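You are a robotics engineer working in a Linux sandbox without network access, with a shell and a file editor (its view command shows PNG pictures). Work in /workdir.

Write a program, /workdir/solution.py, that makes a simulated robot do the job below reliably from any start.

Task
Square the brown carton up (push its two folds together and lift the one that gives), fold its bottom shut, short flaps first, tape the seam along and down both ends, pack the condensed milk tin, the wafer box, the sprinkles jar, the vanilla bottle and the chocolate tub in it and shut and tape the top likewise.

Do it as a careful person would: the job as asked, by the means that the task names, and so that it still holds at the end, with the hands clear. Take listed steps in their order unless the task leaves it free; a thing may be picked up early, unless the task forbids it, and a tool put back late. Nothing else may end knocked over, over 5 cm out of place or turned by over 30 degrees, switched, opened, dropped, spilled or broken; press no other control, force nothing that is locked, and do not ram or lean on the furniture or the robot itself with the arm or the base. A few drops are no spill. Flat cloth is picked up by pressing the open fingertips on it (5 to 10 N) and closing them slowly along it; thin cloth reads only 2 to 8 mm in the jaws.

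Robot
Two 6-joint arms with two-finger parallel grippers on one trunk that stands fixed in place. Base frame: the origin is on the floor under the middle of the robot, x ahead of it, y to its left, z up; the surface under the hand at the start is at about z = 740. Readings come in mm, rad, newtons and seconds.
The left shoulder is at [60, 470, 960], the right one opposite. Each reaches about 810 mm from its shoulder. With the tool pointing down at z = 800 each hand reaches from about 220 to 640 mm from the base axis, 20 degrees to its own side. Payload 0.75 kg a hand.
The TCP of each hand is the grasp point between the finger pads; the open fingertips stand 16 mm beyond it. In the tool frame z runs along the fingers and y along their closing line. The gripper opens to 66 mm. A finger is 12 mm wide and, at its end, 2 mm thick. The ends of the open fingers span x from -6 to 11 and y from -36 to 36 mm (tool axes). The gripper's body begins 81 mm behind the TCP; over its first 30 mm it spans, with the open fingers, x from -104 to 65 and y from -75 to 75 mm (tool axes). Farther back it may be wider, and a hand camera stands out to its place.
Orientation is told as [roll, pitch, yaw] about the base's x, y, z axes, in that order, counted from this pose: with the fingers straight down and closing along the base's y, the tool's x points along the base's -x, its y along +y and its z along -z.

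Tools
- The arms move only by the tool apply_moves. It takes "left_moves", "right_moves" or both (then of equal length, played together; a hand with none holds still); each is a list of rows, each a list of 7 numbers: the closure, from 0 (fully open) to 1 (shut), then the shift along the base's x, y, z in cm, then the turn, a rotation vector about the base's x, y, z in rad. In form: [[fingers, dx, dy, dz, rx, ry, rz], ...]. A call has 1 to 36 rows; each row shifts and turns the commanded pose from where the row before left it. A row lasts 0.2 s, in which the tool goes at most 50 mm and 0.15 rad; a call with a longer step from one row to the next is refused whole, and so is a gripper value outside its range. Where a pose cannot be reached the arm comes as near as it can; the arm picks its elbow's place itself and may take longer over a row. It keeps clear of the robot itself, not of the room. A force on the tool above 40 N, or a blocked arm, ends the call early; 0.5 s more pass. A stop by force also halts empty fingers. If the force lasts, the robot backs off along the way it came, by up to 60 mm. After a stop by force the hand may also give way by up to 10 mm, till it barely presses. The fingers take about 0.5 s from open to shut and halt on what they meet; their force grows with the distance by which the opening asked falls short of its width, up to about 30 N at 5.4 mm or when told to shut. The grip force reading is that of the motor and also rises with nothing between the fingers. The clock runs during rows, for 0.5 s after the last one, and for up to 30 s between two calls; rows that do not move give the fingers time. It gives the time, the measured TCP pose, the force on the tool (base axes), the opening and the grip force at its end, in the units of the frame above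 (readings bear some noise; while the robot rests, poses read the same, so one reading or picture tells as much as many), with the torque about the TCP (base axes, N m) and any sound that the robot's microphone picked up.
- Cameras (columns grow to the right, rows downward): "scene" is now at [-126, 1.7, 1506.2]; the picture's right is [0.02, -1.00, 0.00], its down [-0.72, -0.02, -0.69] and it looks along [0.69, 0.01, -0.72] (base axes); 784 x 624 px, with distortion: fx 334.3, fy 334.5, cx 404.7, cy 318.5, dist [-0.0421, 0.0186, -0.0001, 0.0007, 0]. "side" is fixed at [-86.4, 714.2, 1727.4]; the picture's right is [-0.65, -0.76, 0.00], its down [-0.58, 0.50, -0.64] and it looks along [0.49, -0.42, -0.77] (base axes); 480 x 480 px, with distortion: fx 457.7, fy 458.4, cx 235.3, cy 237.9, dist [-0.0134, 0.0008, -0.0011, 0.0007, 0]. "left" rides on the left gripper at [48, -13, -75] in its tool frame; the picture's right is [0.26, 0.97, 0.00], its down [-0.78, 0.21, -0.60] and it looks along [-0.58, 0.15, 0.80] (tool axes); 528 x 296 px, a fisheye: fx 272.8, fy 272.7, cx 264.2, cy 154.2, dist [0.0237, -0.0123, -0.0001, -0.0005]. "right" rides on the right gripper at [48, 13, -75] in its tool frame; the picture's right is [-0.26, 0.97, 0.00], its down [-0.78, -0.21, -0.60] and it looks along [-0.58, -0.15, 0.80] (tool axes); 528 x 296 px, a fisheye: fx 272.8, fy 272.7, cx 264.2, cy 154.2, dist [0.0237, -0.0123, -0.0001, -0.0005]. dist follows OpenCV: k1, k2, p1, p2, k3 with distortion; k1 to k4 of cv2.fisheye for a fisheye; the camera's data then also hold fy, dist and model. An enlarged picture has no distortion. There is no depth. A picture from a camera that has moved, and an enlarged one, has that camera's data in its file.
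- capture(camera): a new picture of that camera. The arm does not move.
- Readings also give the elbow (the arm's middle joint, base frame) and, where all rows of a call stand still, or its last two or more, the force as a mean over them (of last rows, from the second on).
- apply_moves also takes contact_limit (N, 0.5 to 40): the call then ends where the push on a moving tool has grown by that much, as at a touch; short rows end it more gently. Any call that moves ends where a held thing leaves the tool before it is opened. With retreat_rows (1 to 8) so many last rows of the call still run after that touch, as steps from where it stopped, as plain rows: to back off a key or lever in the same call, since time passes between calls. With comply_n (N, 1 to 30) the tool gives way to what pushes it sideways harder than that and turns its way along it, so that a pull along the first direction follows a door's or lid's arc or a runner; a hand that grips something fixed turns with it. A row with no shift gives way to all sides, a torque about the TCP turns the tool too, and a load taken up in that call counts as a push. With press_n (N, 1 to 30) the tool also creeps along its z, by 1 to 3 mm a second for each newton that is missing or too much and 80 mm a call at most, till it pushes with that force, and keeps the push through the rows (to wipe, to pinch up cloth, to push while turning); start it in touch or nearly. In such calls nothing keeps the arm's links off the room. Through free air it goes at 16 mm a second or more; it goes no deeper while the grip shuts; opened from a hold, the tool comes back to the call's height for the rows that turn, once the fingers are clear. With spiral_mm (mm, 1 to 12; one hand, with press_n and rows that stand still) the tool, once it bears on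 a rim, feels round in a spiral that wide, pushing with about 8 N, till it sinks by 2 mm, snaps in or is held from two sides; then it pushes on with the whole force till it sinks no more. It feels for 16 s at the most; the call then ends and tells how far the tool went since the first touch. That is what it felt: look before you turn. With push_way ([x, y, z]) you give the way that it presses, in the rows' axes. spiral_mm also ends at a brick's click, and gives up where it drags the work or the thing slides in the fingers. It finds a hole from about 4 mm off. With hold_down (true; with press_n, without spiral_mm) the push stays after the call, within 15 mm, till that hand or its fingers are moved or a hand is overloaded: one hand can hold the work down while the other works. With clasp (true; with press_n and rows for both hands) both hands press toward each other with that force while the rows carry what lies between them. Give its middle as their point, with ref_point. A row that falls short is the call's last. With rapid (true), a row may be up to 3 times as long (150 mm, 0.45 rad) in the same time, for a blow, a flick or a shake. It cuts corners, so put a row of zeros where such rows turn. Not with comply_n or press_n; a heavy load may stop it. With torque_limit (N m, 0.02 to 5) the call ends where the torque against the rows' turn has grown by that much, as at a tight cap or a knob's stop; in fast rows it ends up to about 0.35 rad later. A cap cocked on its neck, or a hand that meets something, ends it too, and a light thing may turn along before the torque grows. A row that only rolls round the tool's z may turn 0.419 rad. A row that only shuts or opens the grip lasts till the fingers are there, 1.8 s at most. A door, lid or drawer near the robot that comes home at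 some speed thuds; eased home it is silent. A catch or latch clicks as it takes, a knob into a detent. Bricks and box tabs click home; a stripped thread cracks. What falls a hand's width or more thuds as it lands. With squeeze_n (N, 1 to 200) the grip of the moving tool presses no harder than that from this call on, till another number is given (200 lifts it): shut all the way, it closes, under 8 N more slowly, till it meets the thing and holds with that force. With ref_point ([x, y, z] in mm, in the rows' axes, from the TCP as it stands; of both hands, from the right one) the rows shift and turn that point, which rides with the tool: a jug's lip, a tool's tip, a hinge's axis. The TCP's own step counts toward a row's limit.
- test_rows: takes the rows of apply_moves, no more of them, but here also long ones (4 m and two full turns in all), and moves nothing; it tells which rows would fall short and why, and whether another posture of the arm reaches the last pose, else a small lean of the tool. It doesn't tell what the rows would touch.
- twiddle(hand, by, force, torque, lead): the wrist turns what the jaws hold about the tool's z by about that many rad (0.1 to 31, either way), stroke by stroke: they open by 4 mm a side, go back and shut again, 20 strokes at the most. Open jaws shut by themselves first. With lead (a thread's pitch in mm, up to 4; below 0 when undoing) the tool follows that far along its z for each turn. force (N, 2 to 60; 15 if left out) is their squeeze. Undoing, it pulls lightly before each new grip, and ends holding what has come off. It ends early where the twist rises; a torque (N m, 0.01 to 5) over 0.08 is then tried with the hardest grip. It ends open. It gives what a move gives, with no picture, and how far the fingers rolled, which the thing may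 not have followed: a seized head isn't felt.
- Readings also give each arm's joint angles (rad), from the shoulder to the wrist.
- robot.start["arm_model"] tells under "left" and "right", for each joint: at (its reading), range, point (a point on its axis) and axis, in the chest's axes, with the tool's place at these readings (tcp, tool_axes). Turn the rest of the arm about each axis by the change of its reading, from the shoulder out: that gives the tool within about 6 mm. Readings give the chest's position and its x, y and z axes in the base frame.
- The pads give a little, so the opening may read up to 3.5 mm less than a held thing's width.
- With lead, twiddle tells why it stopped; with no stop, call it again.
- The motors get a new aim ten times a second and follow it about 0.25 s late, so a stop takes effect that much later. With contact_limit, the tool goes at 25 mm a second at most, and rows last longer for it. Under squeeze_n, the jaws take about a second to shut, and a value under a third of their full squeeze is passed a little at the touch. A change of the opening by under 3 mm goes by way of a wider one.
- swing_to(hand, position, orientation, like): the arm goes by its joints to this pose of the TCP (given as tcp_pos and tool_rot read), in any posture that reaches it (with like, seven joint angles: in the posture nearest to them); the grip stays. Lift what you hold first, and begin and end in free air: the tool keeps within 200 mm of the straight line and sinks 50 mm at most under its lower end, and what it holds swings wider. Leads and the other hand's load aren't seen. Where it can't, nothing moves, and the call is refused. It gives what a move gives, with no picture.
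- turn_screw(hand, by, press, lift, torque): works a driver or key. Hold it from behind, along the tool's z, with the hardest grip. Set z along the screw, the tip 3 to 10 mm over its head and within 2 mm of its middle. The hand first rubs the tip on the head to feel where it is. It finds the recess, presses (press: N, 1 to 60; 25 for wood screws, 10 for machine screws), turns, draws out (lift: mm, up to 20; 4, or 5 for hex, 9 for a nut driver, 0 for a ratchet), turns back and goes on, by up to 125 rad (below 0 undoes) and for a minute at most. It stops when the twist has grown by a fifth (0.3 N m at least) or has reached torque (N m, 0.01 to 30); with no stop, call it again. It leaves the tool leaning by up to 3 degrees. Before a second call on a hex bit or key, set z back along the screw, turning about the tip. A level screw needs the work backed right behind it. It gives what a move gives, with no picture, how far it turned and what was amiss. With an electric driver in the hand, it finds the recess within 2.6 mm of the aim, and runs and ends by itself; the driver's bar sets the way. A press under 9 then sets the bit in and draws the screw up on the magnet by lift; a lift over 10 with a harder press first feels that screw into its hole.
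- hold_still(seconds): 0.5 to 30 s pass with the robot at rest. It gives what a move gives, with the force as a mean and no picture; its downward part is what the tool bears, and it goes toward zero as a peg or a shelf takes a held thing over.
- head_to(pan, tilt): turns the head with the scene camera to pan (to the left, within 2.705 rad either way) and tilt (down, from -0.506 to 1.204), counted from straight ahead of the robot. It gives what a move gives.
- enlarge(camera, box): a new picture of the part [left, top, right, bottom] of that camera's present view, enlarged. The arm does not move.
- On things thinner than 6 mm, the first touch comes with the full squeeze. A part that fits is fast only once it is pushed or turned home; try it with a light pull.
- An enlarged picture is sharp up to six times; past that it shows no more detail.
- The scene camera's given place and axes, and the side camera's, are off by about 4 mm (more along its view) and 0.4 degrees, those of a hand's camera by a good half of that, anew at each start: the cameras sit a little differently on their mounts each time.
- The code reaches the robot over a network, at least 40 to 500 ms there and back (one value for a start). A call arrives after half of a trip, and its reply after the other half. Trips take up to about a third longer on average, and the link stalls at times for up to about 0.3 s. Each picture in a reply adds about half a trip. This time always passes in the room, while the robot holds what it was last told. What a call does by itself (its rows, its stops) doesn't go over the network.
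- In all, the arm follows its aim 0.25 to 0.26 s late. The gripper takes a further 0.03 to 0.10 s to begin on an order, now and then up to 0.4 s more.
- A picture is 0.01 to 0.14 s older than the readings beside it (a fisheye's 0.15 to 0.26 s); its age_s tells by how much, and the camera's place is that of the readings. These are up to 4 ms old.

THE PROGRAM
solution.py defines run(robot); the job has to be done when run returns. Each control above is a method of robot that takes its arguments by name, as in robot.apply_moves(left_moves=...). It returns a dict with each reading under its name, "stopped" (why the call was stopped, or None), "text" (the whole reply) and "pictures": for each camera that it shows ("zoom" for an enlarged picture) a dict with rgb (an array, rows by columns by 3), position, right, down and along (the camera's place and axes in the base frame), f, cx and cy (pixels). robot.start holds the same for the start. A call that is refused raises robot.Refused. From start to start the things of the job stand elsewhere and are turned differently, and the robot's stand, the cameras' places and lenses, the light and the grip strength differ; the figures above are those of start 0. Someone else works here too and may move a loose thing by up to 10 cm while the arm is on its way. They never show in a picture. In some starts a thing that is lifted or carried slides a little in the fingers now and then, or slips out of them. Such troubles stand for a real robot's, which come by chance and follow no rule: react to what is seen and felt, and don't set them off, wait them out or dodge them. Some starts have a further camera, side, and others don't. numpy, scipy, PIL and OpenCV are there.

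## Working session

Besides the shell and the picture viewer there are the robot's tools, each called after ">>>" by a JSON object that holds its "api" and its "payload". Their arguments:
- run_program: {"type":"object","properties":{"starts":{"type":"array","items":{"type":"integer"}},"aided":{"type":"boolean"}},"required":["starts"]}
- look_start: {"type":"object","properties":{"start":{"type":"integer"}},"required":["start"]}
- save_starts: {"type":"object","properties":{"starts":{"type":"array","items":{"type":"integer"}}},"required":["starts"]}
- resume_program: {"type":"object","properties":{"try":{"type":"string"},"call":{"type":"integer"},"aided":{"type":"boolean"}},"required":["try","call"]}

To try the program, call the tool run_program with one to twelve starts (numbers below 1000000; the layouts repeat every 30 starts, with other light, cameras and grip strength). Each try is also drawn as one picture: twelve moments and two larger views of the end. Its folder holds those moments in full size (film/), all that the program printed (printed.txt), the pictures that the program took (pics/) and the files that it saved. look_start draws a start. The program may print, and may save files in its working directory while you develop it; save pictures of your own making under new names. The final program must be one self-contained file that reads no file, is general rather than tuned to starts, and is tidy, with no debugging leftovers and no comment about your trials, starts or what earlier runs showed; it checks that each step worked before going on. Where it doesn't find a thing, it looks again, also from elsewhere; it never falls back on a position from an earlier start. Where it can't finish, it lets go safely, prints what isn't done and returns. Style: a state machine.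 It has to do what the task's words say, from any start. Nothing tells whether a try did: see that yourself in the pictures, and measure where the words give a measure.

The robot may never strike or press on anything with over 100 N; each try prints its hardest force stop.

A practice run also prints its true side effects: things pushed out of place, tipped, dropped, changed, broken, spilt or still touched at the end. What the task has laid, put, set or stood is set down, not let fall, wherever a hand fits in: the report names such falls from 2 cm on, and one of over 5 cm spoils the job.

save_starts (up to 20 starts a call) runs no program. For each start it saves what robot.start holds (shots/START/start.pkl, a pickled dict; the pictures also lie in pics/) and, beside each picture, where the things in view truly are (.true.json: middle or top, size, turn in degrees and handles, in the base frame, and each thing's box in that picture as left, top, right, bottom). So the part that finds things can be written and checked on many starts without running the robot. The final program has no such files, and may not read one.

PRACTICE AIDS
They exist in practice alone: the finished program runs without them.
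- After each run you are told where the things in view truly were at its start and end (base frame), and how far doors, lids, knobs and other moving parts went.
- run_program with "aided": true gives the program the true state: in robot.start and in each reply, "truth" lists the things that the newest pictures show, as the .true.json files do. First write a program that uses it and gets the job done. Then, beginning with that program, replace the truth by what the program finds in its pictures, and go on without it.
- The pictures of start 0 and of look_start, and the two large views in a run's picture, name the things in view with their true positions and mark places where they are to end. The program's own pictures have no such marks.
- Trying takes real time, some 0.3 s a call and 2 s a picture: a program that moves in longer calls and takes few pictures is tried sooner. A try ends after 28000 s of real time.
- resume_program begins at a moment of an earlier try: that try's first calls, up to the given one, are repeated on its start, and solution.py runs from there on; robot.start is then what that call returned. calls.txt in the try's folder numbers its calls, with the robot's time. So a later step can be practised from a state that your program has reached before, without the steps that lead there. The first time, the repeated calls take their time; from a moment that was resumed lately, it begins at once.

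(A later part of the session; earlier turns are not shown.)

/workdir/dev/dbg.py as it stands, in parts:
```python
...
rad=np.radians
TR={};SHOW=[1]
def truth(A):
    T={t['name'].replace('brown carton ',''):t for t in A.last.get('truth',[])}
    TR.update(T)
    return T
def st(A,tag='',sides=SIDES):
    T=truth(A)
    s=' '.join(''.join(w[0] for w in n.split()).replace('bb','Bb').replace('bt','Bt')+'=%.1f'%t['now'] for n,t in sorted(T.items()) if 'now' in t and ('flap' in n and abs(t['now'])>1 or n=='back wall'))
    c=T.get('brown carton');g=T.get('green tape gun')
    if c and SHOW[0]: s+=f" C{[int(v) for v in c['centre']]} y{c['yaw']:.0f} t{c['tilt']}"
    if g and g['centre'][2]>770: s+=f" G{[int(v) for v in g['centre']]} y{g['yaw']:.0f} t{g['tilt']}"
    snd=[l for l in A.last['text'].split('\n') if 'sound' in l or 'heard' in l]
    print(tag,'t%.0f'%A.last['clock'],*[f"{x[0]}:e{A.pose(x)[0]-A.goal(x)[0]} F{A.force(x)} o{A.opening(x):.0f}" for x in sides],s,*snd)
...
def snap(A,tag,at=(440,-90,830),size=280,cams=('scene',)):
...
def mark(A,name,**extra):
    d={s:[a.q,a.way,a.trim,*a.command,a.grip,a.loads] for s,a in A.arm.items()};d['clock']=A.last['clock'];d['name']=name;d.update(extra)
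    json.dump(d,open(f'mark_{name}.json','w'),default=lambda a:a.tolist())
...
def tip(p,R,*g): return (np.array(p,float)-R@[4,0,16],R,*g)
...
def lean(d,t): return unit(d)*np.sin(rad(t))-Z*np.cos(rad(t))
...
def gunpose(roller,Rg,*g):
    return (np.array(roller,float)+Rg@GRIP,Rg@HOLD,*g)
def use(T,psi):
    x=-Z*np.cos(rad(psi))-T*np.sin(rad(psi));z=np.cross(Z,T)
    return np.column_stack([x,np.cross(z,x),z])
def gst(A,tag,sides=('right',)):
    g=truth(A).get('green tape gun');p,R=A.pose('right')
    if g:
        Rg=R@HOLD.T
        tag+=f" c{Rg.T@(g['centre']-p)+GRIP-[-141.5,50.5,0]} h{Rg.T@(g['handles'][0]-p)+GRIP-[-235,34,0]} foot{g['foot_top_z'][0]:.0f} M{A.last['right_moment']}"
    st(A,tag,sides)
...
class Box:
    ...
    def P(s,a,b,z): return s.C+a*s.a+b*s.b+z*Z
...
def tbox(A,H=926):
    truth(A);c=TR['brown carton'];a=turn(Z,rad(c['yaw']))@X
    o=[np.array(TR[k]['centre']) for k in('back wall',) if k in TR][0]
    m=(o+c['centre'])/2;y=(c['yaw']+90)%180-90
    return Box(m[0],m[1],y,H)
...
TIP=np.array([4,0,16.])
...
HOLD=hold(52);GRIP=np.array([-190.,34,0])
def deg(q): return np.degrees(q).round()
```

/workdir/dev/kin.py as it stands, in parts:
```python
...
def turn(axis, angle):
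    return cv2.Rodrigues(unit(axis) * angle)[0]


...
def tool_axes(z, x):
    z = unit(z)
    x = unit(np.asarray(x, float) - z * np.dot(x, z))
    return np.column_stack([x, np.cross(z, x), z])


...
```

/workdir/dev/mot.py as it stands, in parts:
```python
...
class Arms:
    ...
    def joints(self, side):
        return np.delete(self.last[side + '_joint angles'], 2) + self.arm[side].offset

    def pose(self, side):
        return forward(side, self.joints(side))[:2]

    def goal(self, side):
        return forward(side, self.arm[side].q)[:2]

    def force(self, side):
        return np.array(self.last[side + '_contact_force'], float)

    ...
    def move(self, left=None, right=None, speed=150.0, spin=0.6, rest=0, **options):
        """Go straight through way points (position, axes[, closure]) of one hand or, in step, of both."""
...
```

```bash
cd /workdir && dev/last 3 450 | sed 's/bw=92.6//; s/[lr]bf=89.[0-9]//g; s/ltf=-1.3//; s/foot[0-9]*//'
```

```text
/workdir/runs/040_start0
near c[0.8 -0.3 2.3] h[0.4 -0.3 6.8]  M[0.05, 0.24, 0.07] t147 r:e[0.8 0.4 -3.7] F[7. 1.9 -2.8] o22 Bbf=90.3  fbf=90.3 ftf=1.5 lbf=90.0  rbf=90.0 C[337, -203, 871] y-45 t90 G[516, -277, 1006] y61 t92
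x118 c[0.4 0.2 2.8] h[1. -0.4 6.4]  M[0.04, 0.22, 0.09] t148 r:e[0.6 0. -4.1] F[8.4 2.4 -3.5] o22 Bbf=90.3  fbf=90.3 ftf=1.5 lbf=90.0  rbf=90.0 C[337, -203, 871] y-45 t90 G[511, -273, 1006] y57 t92
x114 c[0.3 0.3 2.4] h[-0.3 -0.4 6.9]  M[-0.01, 0.19, 0.08] t149 r:e[0.9 -1.7 -4.3] F[8.8 1.6 -2.1] o22 Bbf=90.3  fbf=90.3 ftf=1.5 lbf=90.0  rbf=90.0 C[337, -203, 871] y-45 t90 G[509, -272, 1006] y48 t92
x110 c[0.6 0.7 2.2] h[-0.1 0.1 7.1]  M[-0.17, 0.01, 0.07] t150 r:e[1.8 -3.2 -4.1] F[10. 0.6 -2.5] o22 Bbf=90.3  fbf=90.3 ftf=1.5 lbf=90.0  rbf=90.0 C[337, -203, 871] y-45 t90 G[508, -271, 1006] y32 t92
z-40 c[0. 1.5 2.2] h[0.4 0.6 7.2]  M[-0.19, -0.09, 0.0] t152 r:e[2.4 -1.7 -1.6] F[5.2 -0.2 -6.1] o22 Bbf=90.3  fbf=90.3 ftf=1.5 lbf=90.0  rbf=90.0 C[337, -203, 871] y-45 t90 G[509, -270, 1027] y30 t92
z-20 c[-0.1 0.1 2.5] h[0.2 0.2 6.4]  M[-0.05, -0.27, -0.06] t153 r:e[3.3 -1.5 -2.7] F[2. -1.3 -8.1] o22 Bbf=90.3  fbf=90.3 ftf=1.5 lbf=90.0  rbf=90.0 C[337, -203, 871] y-45 t90 G[509, -269, 1046] y31 t92
z0 c[-0.4 1.3 2.9] h[-0.1 0. 7. ]  M[-0.12, -0.28, -0.06] t154 r:e[1.8 -1.3 -1.1] F[-1.2 -1.9 -7.5] o22 Bbf=90.3  fbf=90.3 ftf=1.5 lbf=90.0  rbf=90.0 C[337, -203, 871] y-45 t90 G[508, -270, 1068] y27 t92
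top c[-0.4 0.8 2.9] h[-0. -1.4 7.1]  M[0.06, 0.23, 0.05] t158 r:e[0.2 -1.8 4.1] F[7.1 1.3 3.6] o22 Bbf=90.3  fbf=90.3 ftf=1.4 lbf=90.0  rbf=90.0 C[337, -203, 871] y-45 t90 G[485, -248, 1083] y35 t93 heard: rip
mid c[-0.3 2.2 3.4] h[0.1 1. 7.4]  M[0.13, 0.09, 0.04] t161 r:e[1.2 -0.2 4.2] F[6. 2.6 2.5] o22 Bbf=90.3  fbf=90.3 lbf=90.0  rbf=90.0 C[337, -203, 871] y-45 t90 G[437, -198, 1083] y41 t93 heard: rip, rip
0.058, 0.0, 1.527, 0.169, 1.031, -0.201]
right_elbow: [94.9, -446.1, 1263.0]
right joints allow a turn about the tool's z of: [3.142, -2.793]
chest position: [-0.2, 0.2, 960.1]
chest axes: [[1.0, 0.0, 0.0002], [0.0, 1.0, -0.0001], [-0.0002, 0.0001, 1.0]]
head pan, tilt: [0.021, 0.81]
heard: rip, rip
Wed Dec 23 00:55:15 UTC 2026
```

View /workdir/v/a.jpg

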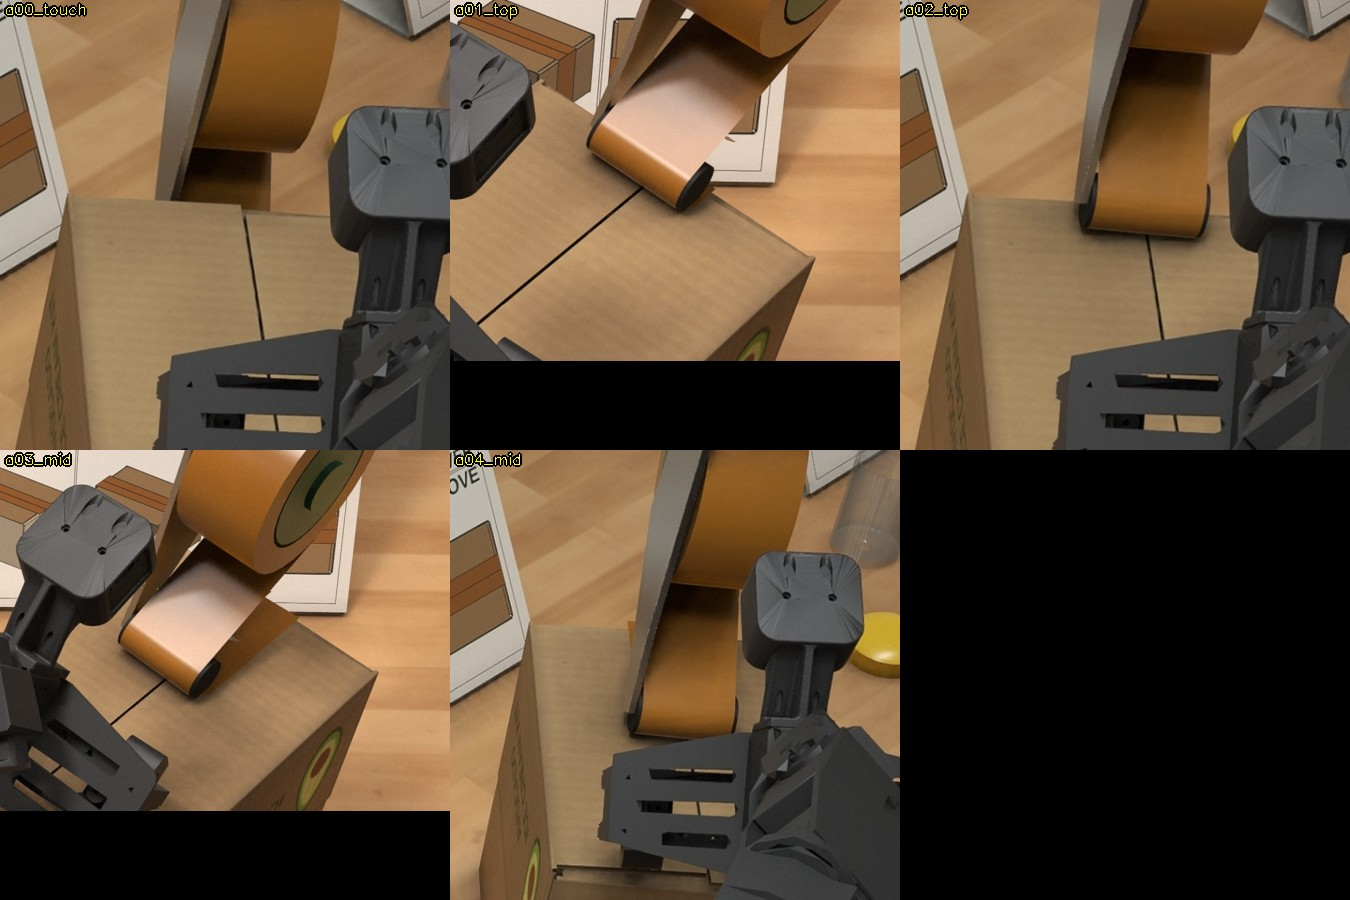

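```bash
cd /workdir; cat >> dev/dbg.py <<'E'
def ts(A,tag,B):
    T=truth(A);W=np.column_stack([B.a,B.b,Z]);c=TR.get('brown carton')
    print(tag,'e',(A.pose('right')[0]-A.goal('right')[0])@W,'F',A.force('right')@W,'C',np.int_(c['centre']),c['yaw'],c['tilt'],*[round(t['now']) for n,t in sorted(T.items()) if 'flap' in n and abs(t['now'])>5],*[l for l in A.last['text'].split('\n') if 'heard' in l])
E
cat > dev/e21.py <<'E'
GRIP=np.array([-196.5,40,0])
def exp(A):
    A.move(right=(None,None));B=tbox(A,927);a,b=B.a,B.b;print([k for k in A.last if k[:4] not in('left','righ')])
    g=lambda x,z,psi=0:gunpose(B.P(x,-4,z),use(-a,psi))
    A.move(right=[g(140,-58),g(125,-58)],speed=80);ts(A,'near',B)
    for x in(112,106,100):
        A.move(right=g(x,-58),speed=20);ts(A,f'x{x}',B)
    for z in(-40,-20,0):
        A.move(right=g(100,z),speed=30);ts(A,f'z{z}',B)
    A.move(right=[g(100,8),g(95,10),g(80,10)],speed=20);ts(A,'top',B)
    A.move(right=g(10,10,0),speed=30);ts(A,'mid',B)
    snap(A,'mid',B.P(90,0,0),60,('scene','side'));mark(A,'mid');print([t for t in A.last['truth'] if 'tape' in t['name'] or 'seam' in t['name']])
E
dev/mk e21.py 39 gun
```

```text
/workdir/runs/039_start0 ['72', '143.9', 's', 'apply_moves'] 143.9
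```

>>> {"api": "resume_program", "payload": {"try": "039_start0", "call": 72, "aided": true}}

```text
start 0: the program ran to its end; ended at 161 s after 14 calls; force stops 0; side effects: kit box back bottom is still touched; kit box front bottom is still touched; kit gun is still touched; picture: runs/041_start0/film.png
truly, at the start (base frame, mm): brown carton middle [493.0, -44.0, 742.0], turned -94.0 degrees; condensed milk tin middle [359.0, 205.0, 773.0], turned -3.0 degrees; brown carton inside top [444.0, -40.0, 818.0], turned -94.0 degrees; wafer box middle [442.0, 154.0, 780.0], turned 74.0 degrees; sprinkles jar middle [618.0, 144.0, 777.0], turned -4.0 degrees; vanilla bottle middle [548.0, 143.0, 781.0], turned 172.0 degrees; chocolate tub middle [643.0, 233.0, 767.0], turned 63.0 degrees; brown carton left bottom flap middle [405.0, -12.0, 748.0], turned to 0.0 degrees (shut 90.0, open 0.0); brown carton front bottom flap middle [399.0, -37.0, 742.0], turned to 0.0 degrees (shut 90.0, open 0.0); brown carton back bottom flap middle [388.0, -186.0, 751.0], turned to 0.0 degrees (shut 90.0, open 0.0); brown carton left wall middle [495.0, -19.0, 748.0], turned to 2.0 degrees (shut 90.0, open 0.0); brown carton back wall middle [481.0, -193.0, 751.0], turned to 178.0 degrees (shut 90.0, open 0.0); brown carton left top flap middle [585.0, -26.0, 748.0], turned to 0.0 degrees (shut 90.0, open 0.0); brown carton front top flap middle [587.0, -51.0, 742.0], turned to 0.0 degrees (shut 90.0, open 0.0); brown carton back top flap middle [575.0, -201.0, 751.0], turned to 0.0 degrees (shut 90.0, open 0.0); yellow pudding basin middle [465.0, 510.0, 776.0], turned -90.0 degrees
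truly, at the end (base frame, mm): brown carton middle [337.0, -203.0, 871.0], turned -45.0 degrees; condensed milk tin middle [359.0, 205.0, 773.0], turned -3.0 degrees; brown carton inside top [391.0, -149.0, 921.0], turned -45.0 degrees; wafer box middle [442.0, 154.0, 780.0], turned 74.0 degrees; sprinkles jar middle [618.0, 144.0, 777.0], turned -4.0 degrees; vanilla bottle middle [548.0, 143.0, 781.0], turned 172.0 degrees; chocolate tub middle [643.0, 233.0, 767.0], turned 63.0 degrees; brown carton left bottom flap middle [348.0, -107.0, 923.0], turned to 90.0 degrees (shut 90.0, open 0.0); brown carton left wall middle [322.0, -79.0, 871.0], turned to 87.4 degrees (shut 90.0, open 0.0); brown carton front bottom flap middle [364.0, -176.0, 927.0], turned to 90.3 degrees (shut 90.0, open 0.0); green tape gun middle [434.0, -201.0, 1083.0], turned 25.0 degrees; brown carton back bottom flap middle [423.0, -126.0, 927.0], turned to 90.3 degrees (shut 90.0, open 0.0); brown carton back wall middle [450.0, -99.0, 871.0], turned to 92.6 degrees (shut 90.0, open 0.0); brown carton right bottom flap middle [440.0, -195.0, 923.0], turned to 90.0 degrees (shut 90.0, open 0.0); brown carton left top flap middle [321.0, -78.0, 781.0], turned to -1.3 degrees (shut 90.0, open 0.0); brown carton right wall middle [466.0, -223.0, 871.0], turned to 87.4 degrees (shut 90.0, open 0.0)
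truly, parts that move: brown carton left bottom flap turns from 90 (shut) to 0 (open) degrees: 0 at the start, 0 to 90 on the way, 90 at the end; brown carton front bottom flap turns from 90 (shut) to 0 (open) degrees: 0 at the start, 0 to 90.3 on the way, 90.3 at the end; brown carton back bottom flap turns from 90 (shut) to 0 (open) degrees: 0 at the start, 0 to 90.3 on the way, 90.3 at the end; brown carton left wall turns from 90 (shut) to 0 (open) degrees: 2 at the start, 2 to 87.4 on the way, 87.4 at the end; brown carton back wall turns from 90 (shut) to 0 (open) degrees: 178 at the start, 92.6 to 178 on the way, 92.6 at the end; brown carton left top flap turns from 90 (shut) to 0 (open) degrees: 0 at the start, -1.3 to 0 on the way, -1.3 at the end; brown carton front top flap turns from 90 (shut) to 0 (open) degrees: 0 at the start, 0 to 0 on the way, 0 at the end; brown carton back top flap turns from 90 (shut) to 0 (open) degrees: 0 at the start, 0 to 0 on the way, 0 at the end
```

```bash
cd /workdir && dev/last 2 600
```

```text
/workdir/runs/041_start0
['stopped', 'text', 'clock', 'chest position', 'chest axes', 'head pan, tilt', 'truth', 'pictures']
near e [1. 0.7 -4.7] F [3.8 6.2 -2.9] C [337 -203 871] -45.0 90 90 90 90 90
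x112 e [2.8 -0.1 -5.3] F [5. 7.6 -3.5] C [337 -203 871] -45.0 90 90 90 90 90
x106 e [5.6 -1.2 -4.3] F [6.4 5.9 -3. ] C [337 -203 871] -45.0 90 90 90 90 90
x100 e [7.3 -1.3 -4.8] F [8.3 6.9 -2.2] C [337 -203 871] -45.0 90 90 90 90 90
z-40 e [7.4 0.4 -1.5] F [4.6 2.1 -8.3] C [337 -203 871] -45.0 90 90 90 90 90
z-20 e [7.6 0.1 -3.5] F [3.7 1.1 -8.1] C [337 -203 871] -45.0 90 90 90 90 90
z0 e [6.5 0.8 -6. ] F [3.6 0.2 -8.4] C [337 -203 871] -45.0 90 90 90 90 90
top e [1.1 -0.8 4.2] F [3.5 6.6 4.2] C [337 -203 871] -45.0 90 90 90 90 90 heard: rip
mid e [1.1 -0. 4.4] F [2.7 5.9 3.5] C [337 -203 871] -45.0 90 90 90 90 90 heard: rip, rip
[{'name': 'green tape gun', 'centre': [434.0, -202.0, 1083.0], 'size': [307.0, 125.0, 58.0], 'yaw': 25.0, 'tilt': 93, 'foot_top_z': [927.0, 1239.0], 'handles': [[417.0, -191.0, 1176.0]]}]
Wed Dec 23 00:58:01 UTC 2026
```

View /workdir/v/a.jpg

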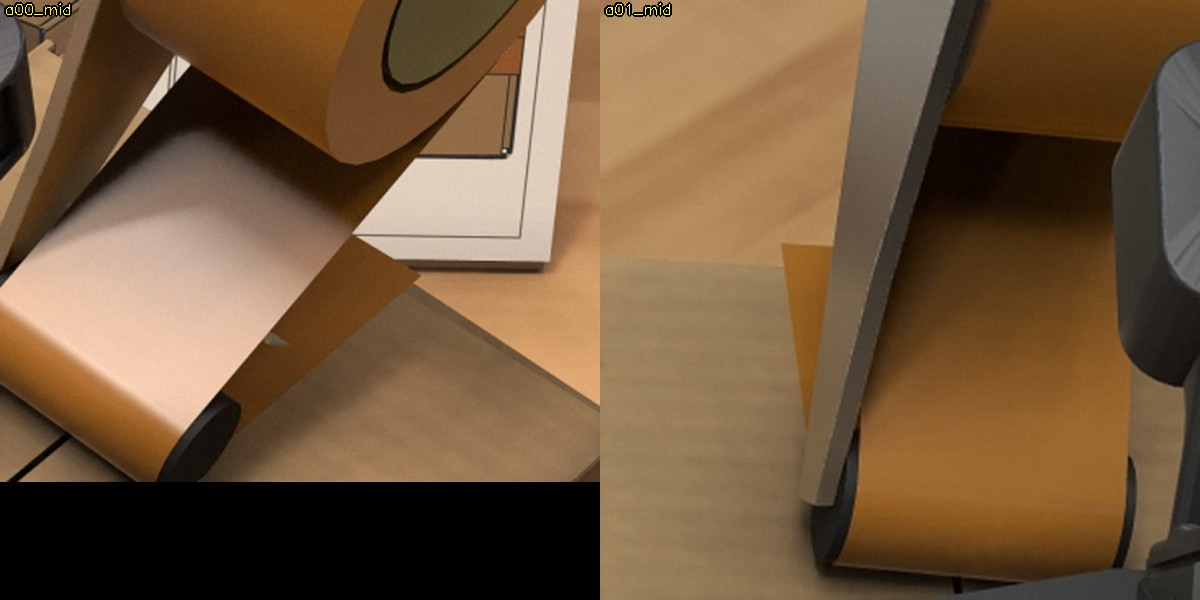

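```bash
cd /workdir && cat > dev/e21.py <<'E'
GRIP=np.array([-196.5,40,0])
def exp(A):
    A.move(right=(None,None));B=tbox(A,927);a,b=B.a,B.b
    g=lambda x,z,psi=0:gunpose(B.P(x,-4,z),use(-a,psi))
    for psi in(-20,-40,-60):
        A.move(right=[g(140,-58,psi),g(125,-58,psi)],speed=80);ts(A,f'near{psi}',B);print(deg(A.joints('right')))
        A.move(right=g(105,-58,psi),speed=20,rest=2);ts(A,'in',B)
        A.move(right=g(105,-10,psi),speed=30);ts(A,f'up',B)
        if 'rip' in A.last['text'].split('\n')[-1]:break
        A.move(right=g(140,-10,psi))
    else:return
    snap(A,'wall',B.P(120,0,0),90,('scene',))
    A.move(right=[g(103,3,psi),g(98,9,psi),g(80,10,psi/2)],speed=20);ts(A,'top',B)
    A.move(right=g(10,10,0),speed=30);ts(A,'mid',B)
    snap(A,'mid',B.P(90,0,0),60,('scene','side'));mark(A,'mid')
E
dev/mk e21.py 39 gun
```

```text
/workdir/runs/039_start0 ['72', '143.9', 's', 'apply_moves'] 143.9
```

>>> {"api": "resume_program", "payload": {"try": "039_start0", "call": 72, "aided": true}}

```text
start 0: the program ran to its end; ended at 184 s after 19 calls; force stops 0; side effects: kit box back bottom is still touched; kit box front bottom is still touched; kit gun is still touched; picture: runs/042_start0/film.png
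truly, at the start (base frame, mm): brown carton middle [493.0, -44.0, 742.0], turned -94.0 degrees; condensed milk tin middle [359.0, 205.0, 773.0], turned -3.0 degrees; brown carton inside top [444.0, -40.0, 818.0], turned -94.0 degrees; wafer box middle [442.0, 154.0, 780.0], turned 74.0 degrees; sprinkles jar middle [618.0, 144.0, 777.0], turned -4.0 degrees; vanilla bottle middle [548.0, 143.0, 781.0], turned 172.0 degrees; chocolate tub middle [643.0, 233.0, 767.0], turned 63.0 degrees; brown carton left bottom flap middle [405.0, -12.0, 748.0], turned to 0.0 degrees (shut 90.0, open 0.0); brown carton front bottom flap middle [399.0, -37.0, 742.0], turned to 0.0 degrees (shut 90.0, open 0.0); brown carton back bottom flap middle [388.0, -186.0, 751.0], turned to 0.0 degrees (shut 90.0, open 0.0); brown carton left wall middle [495.0, -19.0, 748.0], turned to 2.0 degrees (shut 90.0, open 0.0); brown carton back wall middle [481.0, -193.0, 751.0], turned to 178.0 degrees (shut 90.0, open 0.0); brown carton left top flap middle [585.0, -26.0, 748.0], turned to 0.0 degrees (shut 90.0, open 0.0); brown carton front top flap middle [587.0, -51.0, 742.0], turned to 0.0 degrees (shut 90.0, open 0.0); brown carton back top flap middle [575.0, -201.0, 751.0], turned to 0.0 degrees (shut 90.0, open 0.0); yellow pudding basin middle [465.0, 510.0, 776.0], turned -90.0 degrees
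truly, at the end (base frame, mm): brown carton middle [334.0, -203.0, 871.0], turned -45.0 degrees; condensed milk tin middle [359.0, 205.0, 773.0], turned -3.0 degrees; brown carton inside top [389.0, -149.0, 921.0], turned -45.0 degrees; wafer box middle [442.0, 154.0, 780.0], turned 74.0 degrees; sprinkles jar middle [618.0, 144.0, 777.0], turned -4.0 degrees; vanilla bottle middle [548.0, 143.0, 781.0], turned 172.0 degrees; chocolate tub middle [643.0, 233.0, 767.0], turned 63.0 degrees; brown carton left bottom flap middle [345.0, -107.0, 923.0], turned to 90.0 degrees (shut 90.0, open 0.0); brown carton left wall middle [320.0, -79.0, 871.0], turned to 87.4 degrees (shut 90.0, open 0.0); brown carton front bottom flap middle [361.0, -176.0, 927.0], turned to 90.3 degrees (shut 90.0, open 0.0); green tape gun middle [422.0, -209.0, 1083.0], turned -145.0 degrees; brown carton back bottom flap middle [421.0, -127.0, 927.0], turned to 90.3 degrees (shut 90.0, open 0.0); brown carton back wall middle [448.0, -100.0, 871.0], turned to 92.6 degrees (shut 90.0, open 0.0); brown carton right bottom flap middle [437.0, -196.0, 923.0], turned to 90.0 degrees (shut 90.0, open 0.0); brown carton left top flap middle [319.0, -78.0, 781.0], turned to -1.3 degrees (shut 90.0, open 0.0); brown carton right wall middle [463.0, -224.0, 871.0], turned to 87.4 degrees (shut 90.0, open 0.0)
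truly, parts that move: brown carton left bottom flap turns from 90 (shut) to 0 (open) degrees: 0 at the start, 0 to 90 on the way, 90 at the end; brown carton front bottom flap turns from 90 (shut) to 0 (open) degrees: 0 at the start, 0 to 90.3 on the way, 90.3 at the end; brown carton back bottom flap turns from 90 (shut) to 0 (open) degrees: 0 at the start, 0 to 90.3 on the way, 90.3 at the end; brown carton left wall turns from 90 (shut) to 0 (open) degrees: 2 at the start, 2 to 87.4 on the way, 87.4 at the end; brown carton back wall turns from 90 (shut) to 0 (open) degrees: 178 at the start, 92.6 to 178 on the way, 92.6 at the end; brown carton left top flap turns from 90 (shut) to 0 (open) degrees: 0 at the start, -1.3 to 0 on the way, -1.3 at the end; brown carton front top flap turns from 90 (shut) to 0 (open) degrees: 0 at the start, 0 to 0 on the way, 0 at the end; brown carton back top flap turns from 90 (shut) to 0 (open) degrees: 0 at the start, 0 to 0 on the way, 0 at the end
```

```bash
cd /workdir && dev/last 3 450
```

```text
/workdir/runs/042_start0
near-20 e [2.3 -1.8 -4.7] F [6.4 6.2 -2.8] C [337 -203 871] -45.0 90 90 90 90 90
[3. 18. 80. 41. 68. -46.]
in e [6.5 -1.9 -3.8] F [9.5 6.2 -3.3] C [337 -203 871] -45.0 90 90 90 90 90
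up e [5.3 -1.2 -2. ] F [3.6 0.5 -7.3] C [337 -203 871] -45.0 90 90 90 90 90
near-40 e [-1. 0.5 -3.6] F [7.6 7. -4.4] C [337 -203 871] -45.0 90 90 90 90 90
[-4. 35. 66. 53. 83. -45.]
in e [6.9 -2.4 -2.7] F [11.9 5.2 -4.5] C [337 -203 871] -45.0 90 90 90 90 90
up e [6. -1.6 -1.6] F [3.8 1.3 -7.5] C [337 -203 871] -45.0 90 90 90 90 90
near-60 e [-0.4 -0.1 -5.7] F [10. 7.5 -5.3] C [337 -203 871] -45.0 90 90 90 90 90
[-9. 55. 49. 64. 95. -38.]
in e [9.6 -5.3 0.1] F [16.9 5.3 -6. ] C [337 -203 871] -45.0 90 90 90 90 90
up e [8.8 -3.8 -3.2] F [6.2 0.8 -9. ] C [337 -203 871] -45.0 90 90 90 90 90 heard: rip
top e [13.6 -4.6 -6.8] F [13.5 6. -2.2] C [337 -203 871] -45.0 90 90 90 90 90 heard: rip, rip
mid e [27.3 -2.1 -8.5] F [14.1 5.9 -4.2] C [334 -204 872] -45.0 90 90 90 90 90 heard: rip
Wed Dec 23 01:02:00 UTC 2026
```

View /workdir/v/a.jpg

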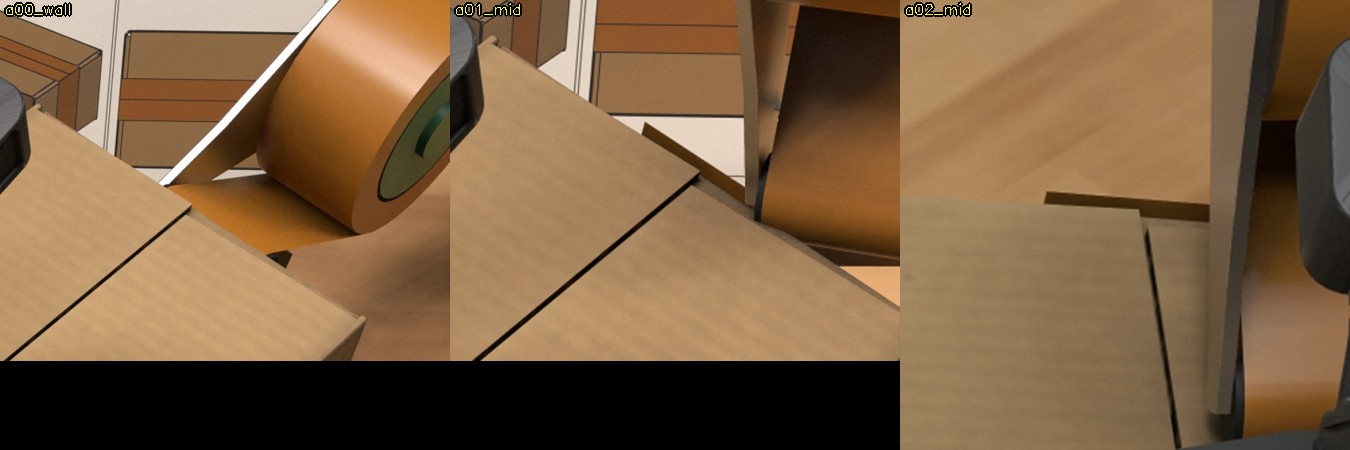

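```bash
cd /workdir && cat > dev/e21.py <<'E'
GRIP=np.array([-196.5,40,0])
def exp(A):
    A.arm['right'].loads=[(HOLD.T@([-125,45,0]-GRIP),-7*Z)]
    A.move(right=(None,None));B=tbox(A,927);a,b=B.a,B.b
    g=lambda x,z,psi=0:gunpose(B.P(x,-4,z),use(-a,psi))
    for psi,x in((0,90),(-25,93),(-42,95),(-52,110),(-52,100)):
        A.move(right=[g(140,-58,psi),g(125,-58,psi)],speed=80);ts(A,f'near{psi}',B)
        A.move(right=g(x,-58,psi),speed=20,rest=2);ts(A,'in',B)
        A.move(right=g(x,-10,psi),speed=30);ts(A,f'up',B)
        if 'rip' in A.last['text'].split('\n')[-1]:break
        A.move(right=g(140,-10,psi))
    else:return
    gst(A,'')
    A.move(right=[g(108,5,psi),g(106,16,psi)],speed=20);ts(A,'edge',B)
    A.move(right=[g(98,14,psi),g(80,8,psi/2)],speed=20);ts(A,'top',B)
    A.move(right=g(10,7,0),speed=30);ts(A,'mid',B);gst(A,'')
    snap(A,'mid',B.P(90,0,0),60,('scene','side'));mark(A,'mid')
E
dev/mk e21.py 39 gun
```

```text
/workdir/runs/039_start0 ['72', '143.9', 's', 'apply_moves'] 143.9
```

>>> {"api": "resume_program", "payload": {"try": "039_start0", "call": 72, "aided": true}}

```text
start 0: the program ran to its end; ended at 161 s after 11 calls; force stops 0; side effects: kit box back bottom is still touched; kit box front bottom is still touched; kit gun is still touched; picture: runs/043_start0/film.png
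truly, at the start (base frame, mm): brown carton middle [493.0, -44.0, 742.0], turned -94.0 degrees; condensed milk tin middle [359.0, 205.0, 773.0], turned -3.0 degrees; brown carton inside top [444.0, -40.0, 818.0], turned -94.0 degrees; wafer box middle [442.0, 154.0, 780.0], turned 74.0 degrees; sprinkles jar middle [618.0, 144.0, 777.0], turned -4.0 degrees; vanilla bottle middle [548.0, 143.0, 781.0], turned 172.0 degrees; chocolate tub middle [643.0, 233.0, 767.0], turned 63.0 degrees; brown carton left bottom flap middle [405.0, -12.0, 748.0], turned to 0.0 degrees (shut 90.0, open 0.0); brown carton front bottom flap middle [399.0, -37.0, 742.0], turned to 0.0 degrees (shut 90.0, open 0.0); brown carton back bottom flap middle [388.0, -186.0, 751.0], turned to 0.0 degrees (shut 90.0, open 0.0); brown carton left wall middle [495.0, -19.0, 748.0], turned to 2.0 degrees (shut 90.0, open 0.0); brown carton back wall middle [481.0, -193.0, 751.0], turned to 178.0 degrees (shut 90.0, open 0.0); brown carton left top flap middle [585.0, -26.0, 748.0], turned to 0.0 degrees (shut 90.0, open 0.0); brown carton front top flap middle [587.0, -51.0, 742.0], turned to 0.0 degrees (shut 90.0, open 0.0); brown carton back top flap middle [575.0, -201.0, 751.0], turned to 0.0 degrees (shut 90.0, open 0.0); yellow pudding basin middle [465.0, 510.0, 776.0], turned -90.0 degrees
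truly, at the end (base frame, mm): brown carton middle [337.0, -203.0, 871.0], turned -45.0 degrees; condensed milk tin middle [359.0, 205.0, 773.0], turned -3.0 degrees; brown carton inside top [391.0, -149.0, 921.0], turned -45.0 degrees; wafer box middle [442.0, 154.0, 780.0], turned 74.0 degrees; sprinkles jar middle [618.0, 144.0, 777.0], turned -4.0 degrees; vanilla bottle middle [548.0, 143.0, 781.0], turned 172.0 degrees; chocolate tub middle [643.0, 233.0, 767.0], turned 63.0 degrees; brown carton left bottom flap middle [347.0, -107.0, 923.0], turned to 90.0 degrees (shut 90.0, open 0.0); brown carton left wall middle [322.0, -79.0, 871.0], turned to 87.4 degrees (shut 90.0, open 0.0); brown carton front bottom flap middle [364.0, -176.0, 927.0], turned to 90.3 degrees (shut 90.0, open 0.0); green tape gun middle [434.0, -201.0, 1083.0], turned 34.0 degrees; brown carton back bottom flap middle [423.0, -126.0, 927.0], turned to 90.3 degrees (shut 90.0, open 0.0); brown carton back wall middle [450.0, -99.0, 871.0], turned to 92.6 degrees (shut 90.0, open 0.0); brown carton right bottom flap middle [440.0, -195.0, 923.0], turned to 90.0 degrees (shut 90.0, open 0.0); brown carton left top flap middle [321.0, -78.0, 781.0], turned to -1.3 degrees (shut 90.0, open 0.0); brown carton right wall middle [465.0, -223.0, 871.0], turned to 87.4 degrees (shut 90.0, open 0.0)
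truly, parts that move: brown carton left bottom flap turns from 90 (shut) to 0 (open) degrees: 0 at the start, 0 to 90 on the way, 90 at the end; brown carton front bottom flap turns from 90 (shut) to 0 (open) degrees: 0 at the start, 0 to 90.3 on the way, 90.3 at the end; brown carton back bottom flap turns from 90 (shut) to 0 (open) degrees: 0 at the start, 0 to 90.3 on the way, 90.3 at the end; brown carton left wall turns from 90 (shut) to 0 (open) degrees: 2 at the start, 2 to 87.4 on the way, 87.4 at the end; brown carton back wall turns from 90 (shut) to 0 (open) degrees: 178 at the start, 92.6 to 178 on the way, 92.6 at the end; brown carton left top flap turns from 90 (shut) to 0 (open) degrees: 0 at the start, -1.3 to 0 on the way, -1.3 at the end; brown carton front top flap turns from 90 (shut) to 0 (open) degrees: 0 at the start, 0 to 0 on the way, 0 at the end; brown carton back top flap turns from 90 (shut) to 0 (open) degrees: 0 at the start, 0 to 0 on the way, 0 at the end
```

```bash
cd /workdir && dev/last 3 450
```

```text
/workdir/runs/043_start0
near0 e [-0.2 0.2 0.5] F [4.6 7.1 -2.3] C [337 -203 871] -45.0 90 90 90 90 90
in e [8.8 -1.8 0.1] F [7.7 5.7 -2.6] C [337 -203 871] -45.0 90 90 90 90 90
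up e [8.5 -1.4 4. ] F [4. 0.5 -7.2] C [337 -203 871] -45.0 90 90 90 90 90 heard: rip, rip
 c[-1. 3.2 2.8] h[0.6 -2.4 6.4] foot904 M[-0.53, -0.65, -0.16] t152 r:e[5. -7. 4.] F[3.2 -2.5 -7.2] o22 Bbf=90.3 bw=92.6 fbf=90.3 lbf=90.0 ltf=-1.3 rbf=90.0 C[337, -203, 871] y-45 t90 G[497, -266, 1064] y-14 t93 heard: rip, rip
edge e [1.1 3. -0.7] F [-2.8 -4.9 -7.6] C [337 -203 871] -45.0 90 90 90 90 90
top e [0.5 -0.7 7.7] F [4. 5.7 2.4] C [337 -203 871] -45.0 90 90 90 90 90 heard: rip
mid e [1.1 -1. 9. ] F [2.8 5.6 3.8] C [337 -203 871] -45.0 90 90 90 90 90 heard: rip, rip
 c[1.4 2.1 2.8] h[1.8 -0.6 6.8] foot927 M[0.02, 0.2, 0.02] t160 r:e[0.1 -1.5 9. ] F[5.9 2. 3.8] o22 Bbf=90.3 bw=92.6 fbf=90.3 lbf=90.0 ltf=-1.3 rbf=90.0 C[337, -203, 871] y-45 t90 G[434, -201, 1083] y34 t94 heard: rip, rip
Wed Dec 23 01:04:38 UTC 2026
```

View /workdir/v/a.jpg

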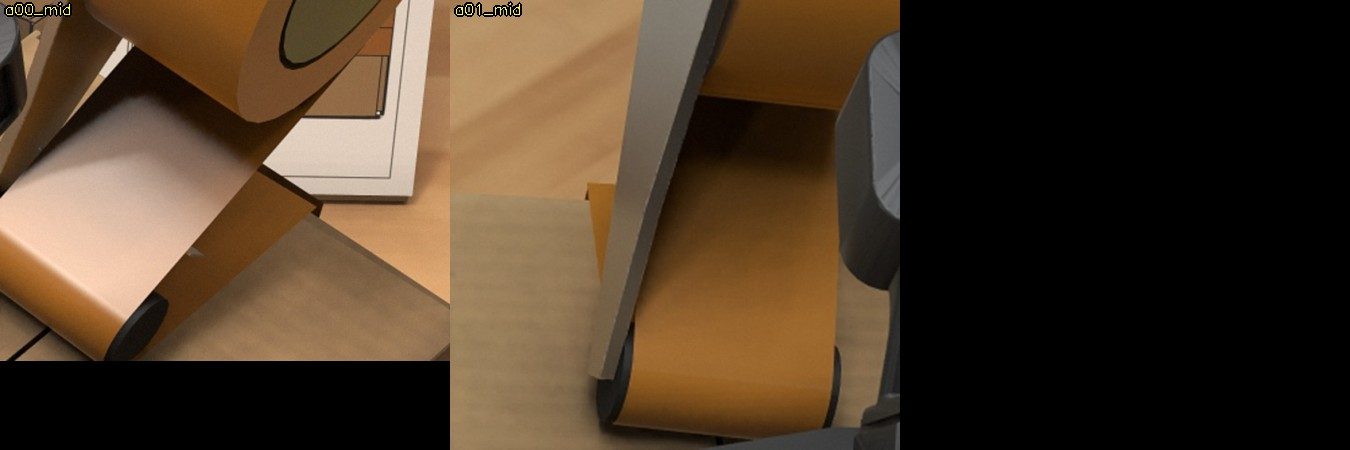

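```bash
cd /workdir; cat > dev/e22.py <<'E'
GRIP=np.array([-196.5,40,0])
def exp(A):
    A.move(right=(None,None));B=tbox(A,927);a,b=B.a,B.b
    g=lambda x,z,psi=0:gunpose(B.P(x,-4,z),use(-a,psi))
    A.arm['left'].loads=[];p=A.goal('left')[0]
    A.move(left=(p+40*Z-30*a,None),rest=3);ts(A,'L off',B)
    d=turn(Z,rad(-50))@a;RL=tool_axes(lean(d,55),-d)
    A.move(left=[tip(B.P(-70,80,40),RL,1),tip(B.P(-10,55,30),RL)]);A.arm['left'].loads=[(TIP,20*Z)]
    A.move(left=tip(B.P(-10,55,5),RL),speed=30);ts(A,'L on',B);st(A,'',['left'])
    A.move(right=g(-50,7,15),speed=30);ts(A,'-50',B)
    A.move(right=g(-98,7,30),speed=30);ts(A,'-98',B)
    A.move(right=[g(-108,11,35),g(-117,6,50),g(-117,-3,65)],speed=30,spin=.3);ts(A,'corner',B);print(deg(A.joints('right')))
    A.move(right=g(-102,-6,65),speed=30);ts(A,'in',B)
    A.move(right=g(-102,-58,65),speed=30);ts(A,'down',B);mark(A,'down')
    snap(A,'down',B.P(-110,0,-20),100,('scene','side'))
    for psi in(55,45,38,30,20):
        A.move(right=g(-104,-58,psi),spin=.3);ts(A,f'psi{psi}',B)
    snap(A,'cut',B.P(-110,0,-20),100,('scene',))
    A.move(right=g(-170,-58,20),speed=30);ts(A,'away',B);gst(A,'')
    snap(A,'away',B.P(-80,0,-20),140,('scene','side'));mark(A,'cut')
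E
dev/mk e22.py 43 mid
```

```text
/workdir/runs/043_start0 ['79', '160.1', 's', 'apply_moves'] 160.1
```

>>> {"api": "resume_program", "payload": {"try": "043_start0", "call": 79, "aided": true}}

```text
start 0: the program ran to its end; ended at 197 s after 22 calls; force stops 0; side effects: kit box back bottom is still touched; kit gun is still touched; picture: runs/044_start0/film.png
truly, at the start (base frame, mm): brown carton middle [493.0, -44.0, 742.0], turned -94.0 degrees; condensed milk tin middle [359.0, 205.0, 773.0], turned -3.0 degrees; brown carton inside top [444.0, -40.0, 818.0], turned -94.0 degrees; wafer box middle [442.0, 154.0, 780.0], turned 74.0 degrees; sprinkles jar middle [618.0, 144.0, 777.0], turned -4.0 degrees; vanilla bottle middle [548.0, 143.0, 781.0], turned 172.0 degrees; chocolate tub middle [643.0, 233.0, 767.0], turned 63.0 degrees; brown carton left bottom flap middle [405.0, -12.0, 748.0], turned to 0.0 degrees (shut 90.0, open 0.0); brown carton front bottom flap middle [399.0, -37.0, 742.0], turned to 0.0 degrees (shut 90.0, open 0.0); brown carton back bottom flap middle [388.0, -186.0, 751.0], turned to 0.0 degrees (shut 90.0, open 0.0); brown carton left wall middle [495.0, -19.0, 748.0], turned to 2.0 degrees (shut 90.0, open 0.0); brown carton back wall middle [481.0, -193.0, 751.0], turned to 178.0 degrees (shut 90.0, open 0.0); brown carton left top flap middle [585.0, -26.0, 748.0], turned to 0.0 degrees (shut 90.0, open 0.0); brown carton front top flap middle [587.0, -51.0, 742.0], turned to 0.0 degrees (shut 90.0, open 0.0); brown carton back top flap middle [575.0, -201.0, 751.0], turned to 0.0 degrees (shut 90.0, open 0.0); yellow pudding basin middle [465.0, 510.0, 776.0], turned -90.0 degrees
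truly, at the end (base frame, mm): brown carton middle [342.0, -209.0, 871.0], turned -45.0 degrees; condensed milk tin middle [359.0, 205.0, 773.0], turned -3.0 degrees; brown carton inside top [396.0, -155.0, 921.0], turned -45.0 degrees; wafer box middle [442.0, 154.0, 780.0], turned 74.0 degrees; sprinkles jar middle [618.0, 144.0, 777.0], turned -4.0 degrees; vanilla bottle middle [548.0, 143.0, 781.0], turned 172.0 degrees; chocolate tub middle [643.0, 233.0, 767.0], turned 63.0 degrees; brown carton back bottom flap middle [428.0, -132.0, 927.0], turned to 90.3 degrees (shut 90.0, open 0.0); brown carton left bottom flap middle [352.0, -113.0, 923.0], turned to 90.0 degrees (shut 90.0, open 0.0); brown carton back wall middle [455.0, -105.0, 871.0], turned to 92.6 degrees (shut 90.0, open 0.0); green tape gun middle [267.0, -36.0, 1022.0], turned -46.0 degrees; brown carton front bottom flap middle [369.0, -182.0, 927.0], turned to 90.2 degrees (shut 90.0, open 0.0); brown carton right bottom flap middle [445.0, -201.0, 923.0], turned to 90.0 degrees (shut 90.0, open 0.0); brown carton left wall middle [326.0, -85.0, 871.0], turned to 87.4 degrees (shut 90.0, open 0.0); brown carton right wall middle [471.0, -229.0, 871.0], turned to 87.4 degrees (shut 90.0, open 0.0); brown carton back top flap middle [454.0, -106.0, 778.0], turned to 1.7 degrees (shut 90.0, open 0.0)
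truly, parts that move: brown carton left bottom flap turns from 90 (shut) to 0 (open) degrees: 0 at the start, 0 to 90 on the way, 90 at the end; brown carton front bottom flap turns from 90 (shut) to 0 (open) degrees: 0 at the start, 0 to 90.3 on the way, 90.2 at the end; brown carton back bottom flap turns from 90 (shut) to 0 (open) degrees: 0 at the start, 0 to 90.3 on the way, 90.3 at the end; brown carton left wall turns from 90 (shut) to 0 (open) degrees: 2 at the start, 2 to 87.4 on the way, 87.4 at the end; brown carton back wall turns from 90 (shut) to 0 (open) degrees: 178 at the start, 92.6 to 178 on the way, 92.6 at the end; brown carton left top flap turns from 90 (shut) to 0 (open) degrees: 0 at the start, -1.3 to 0 on the way, -1.3 at the end; brown carton front top flap turns from 90 (shut) to 0 (open) degrees: 0 at the start, 0 to 0 on the way, 0 at the end; brown carton back top flap turns from 90 (shut) to 0 (open) degrees: 0 at the start, 0 to 1.8 on the way, 1.7 at the end
```

```bash
cd /workdir && dev/last 3 450
```

```text
/workdir/runs/044_start0
L off e [-0.9 -1.5 8.6] F [0.9 4.5 1.6] C [332 -199 871] -47.0 90 90 90 90 90
L on e [-0.7 -1.6 8.4] F [1.3 4.5 0.4] C [331 -199 871] -47.0 90 90 90 90 90
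 t167 l:e[-0.9 -1.6 2. ] F[4.8 -3.8 16.5] o0 Bbf=90.3 Btf=1.4 bw=92.6 fbf=90.3 lbf=90.0 rbf=90.0 C[331, -199, 871] y-47 t90 G[432, -200, 1083] y41 t94
-50 e [0.3 2.3 6. ] F [3. -4.5 -4.1] C [331 -199 871] -47.0 90 90 90 90 90 heard: rip, rip, rip
-98 e [-0.2 1.4 3.2] F [3.2 -4.9 -6. ] C [331 -199 871] -47.0 90 90 90 90 90 heard: rip
corner e [-1.6 0.4 0.2] F [7.8 -6.4 -5.4] C [331 -199 871] -47.0 90 90 90 90 90
[96. 39. 60. -69. 96. 29.]
in e [-9.2 -4.1 11.1] F [-16.2 4.3 1.1] C [331 -199 871] -47.0 90 90 90 90 90 heard: rip
down e [-3.1 -1.2 -0.4] F [-2.7 -0.8 -1.2] C [342 -209 871] -45.0 90 90 90 90 90
psi55 e [-1.2 -0.9 1.7] F [-8.7 6.2 -4.7] C [342 -209 871] -45.0 90 90 90 90 90
psi45 e [-1.7 -0.5 1.1] F [-6.9 6. -4.4] C [342 -209 871] -45.0 90 90 90 90 90
psi38 e [-3.9 -0.9 1.6] F [-8.4 6.3 -3. ] C [342 -209 871] -45.0 90 90 90 90 90 heard: snap
psi30 e [-7.5 -1.8 4.8] F [-10.4 5.6 -0.8] C [342 -209 871] -45.0 90 90 90 90 90
psi20 e [-10. -1.4 10.8] F [-10.7 5.2 4.6] C [342 -209 871] -45.0 90 90 90 90 90
away e [-0.8 1.1 0.9] F [4.3 -4.9 -7.3] C [342 -209 871] -45.0 90 90 90 90 90
 c[-1.5 1.9 5.4] h[-1.6 6. 4.3] foot857 M[0.25, 0.2, 0.15] t196 r:e[0.2 1.3 0.9] F[-0.4 -6.5 -7.3] o22 Bbf=90.3 Btf=1.7 bw=92.6 fbf=90.2 lbf=90.0 rbf=90.0 C[342, -209, 871] y-45 t90 G[267, -36, 1022] y-46 t90
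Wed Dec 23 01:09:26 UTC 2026
```

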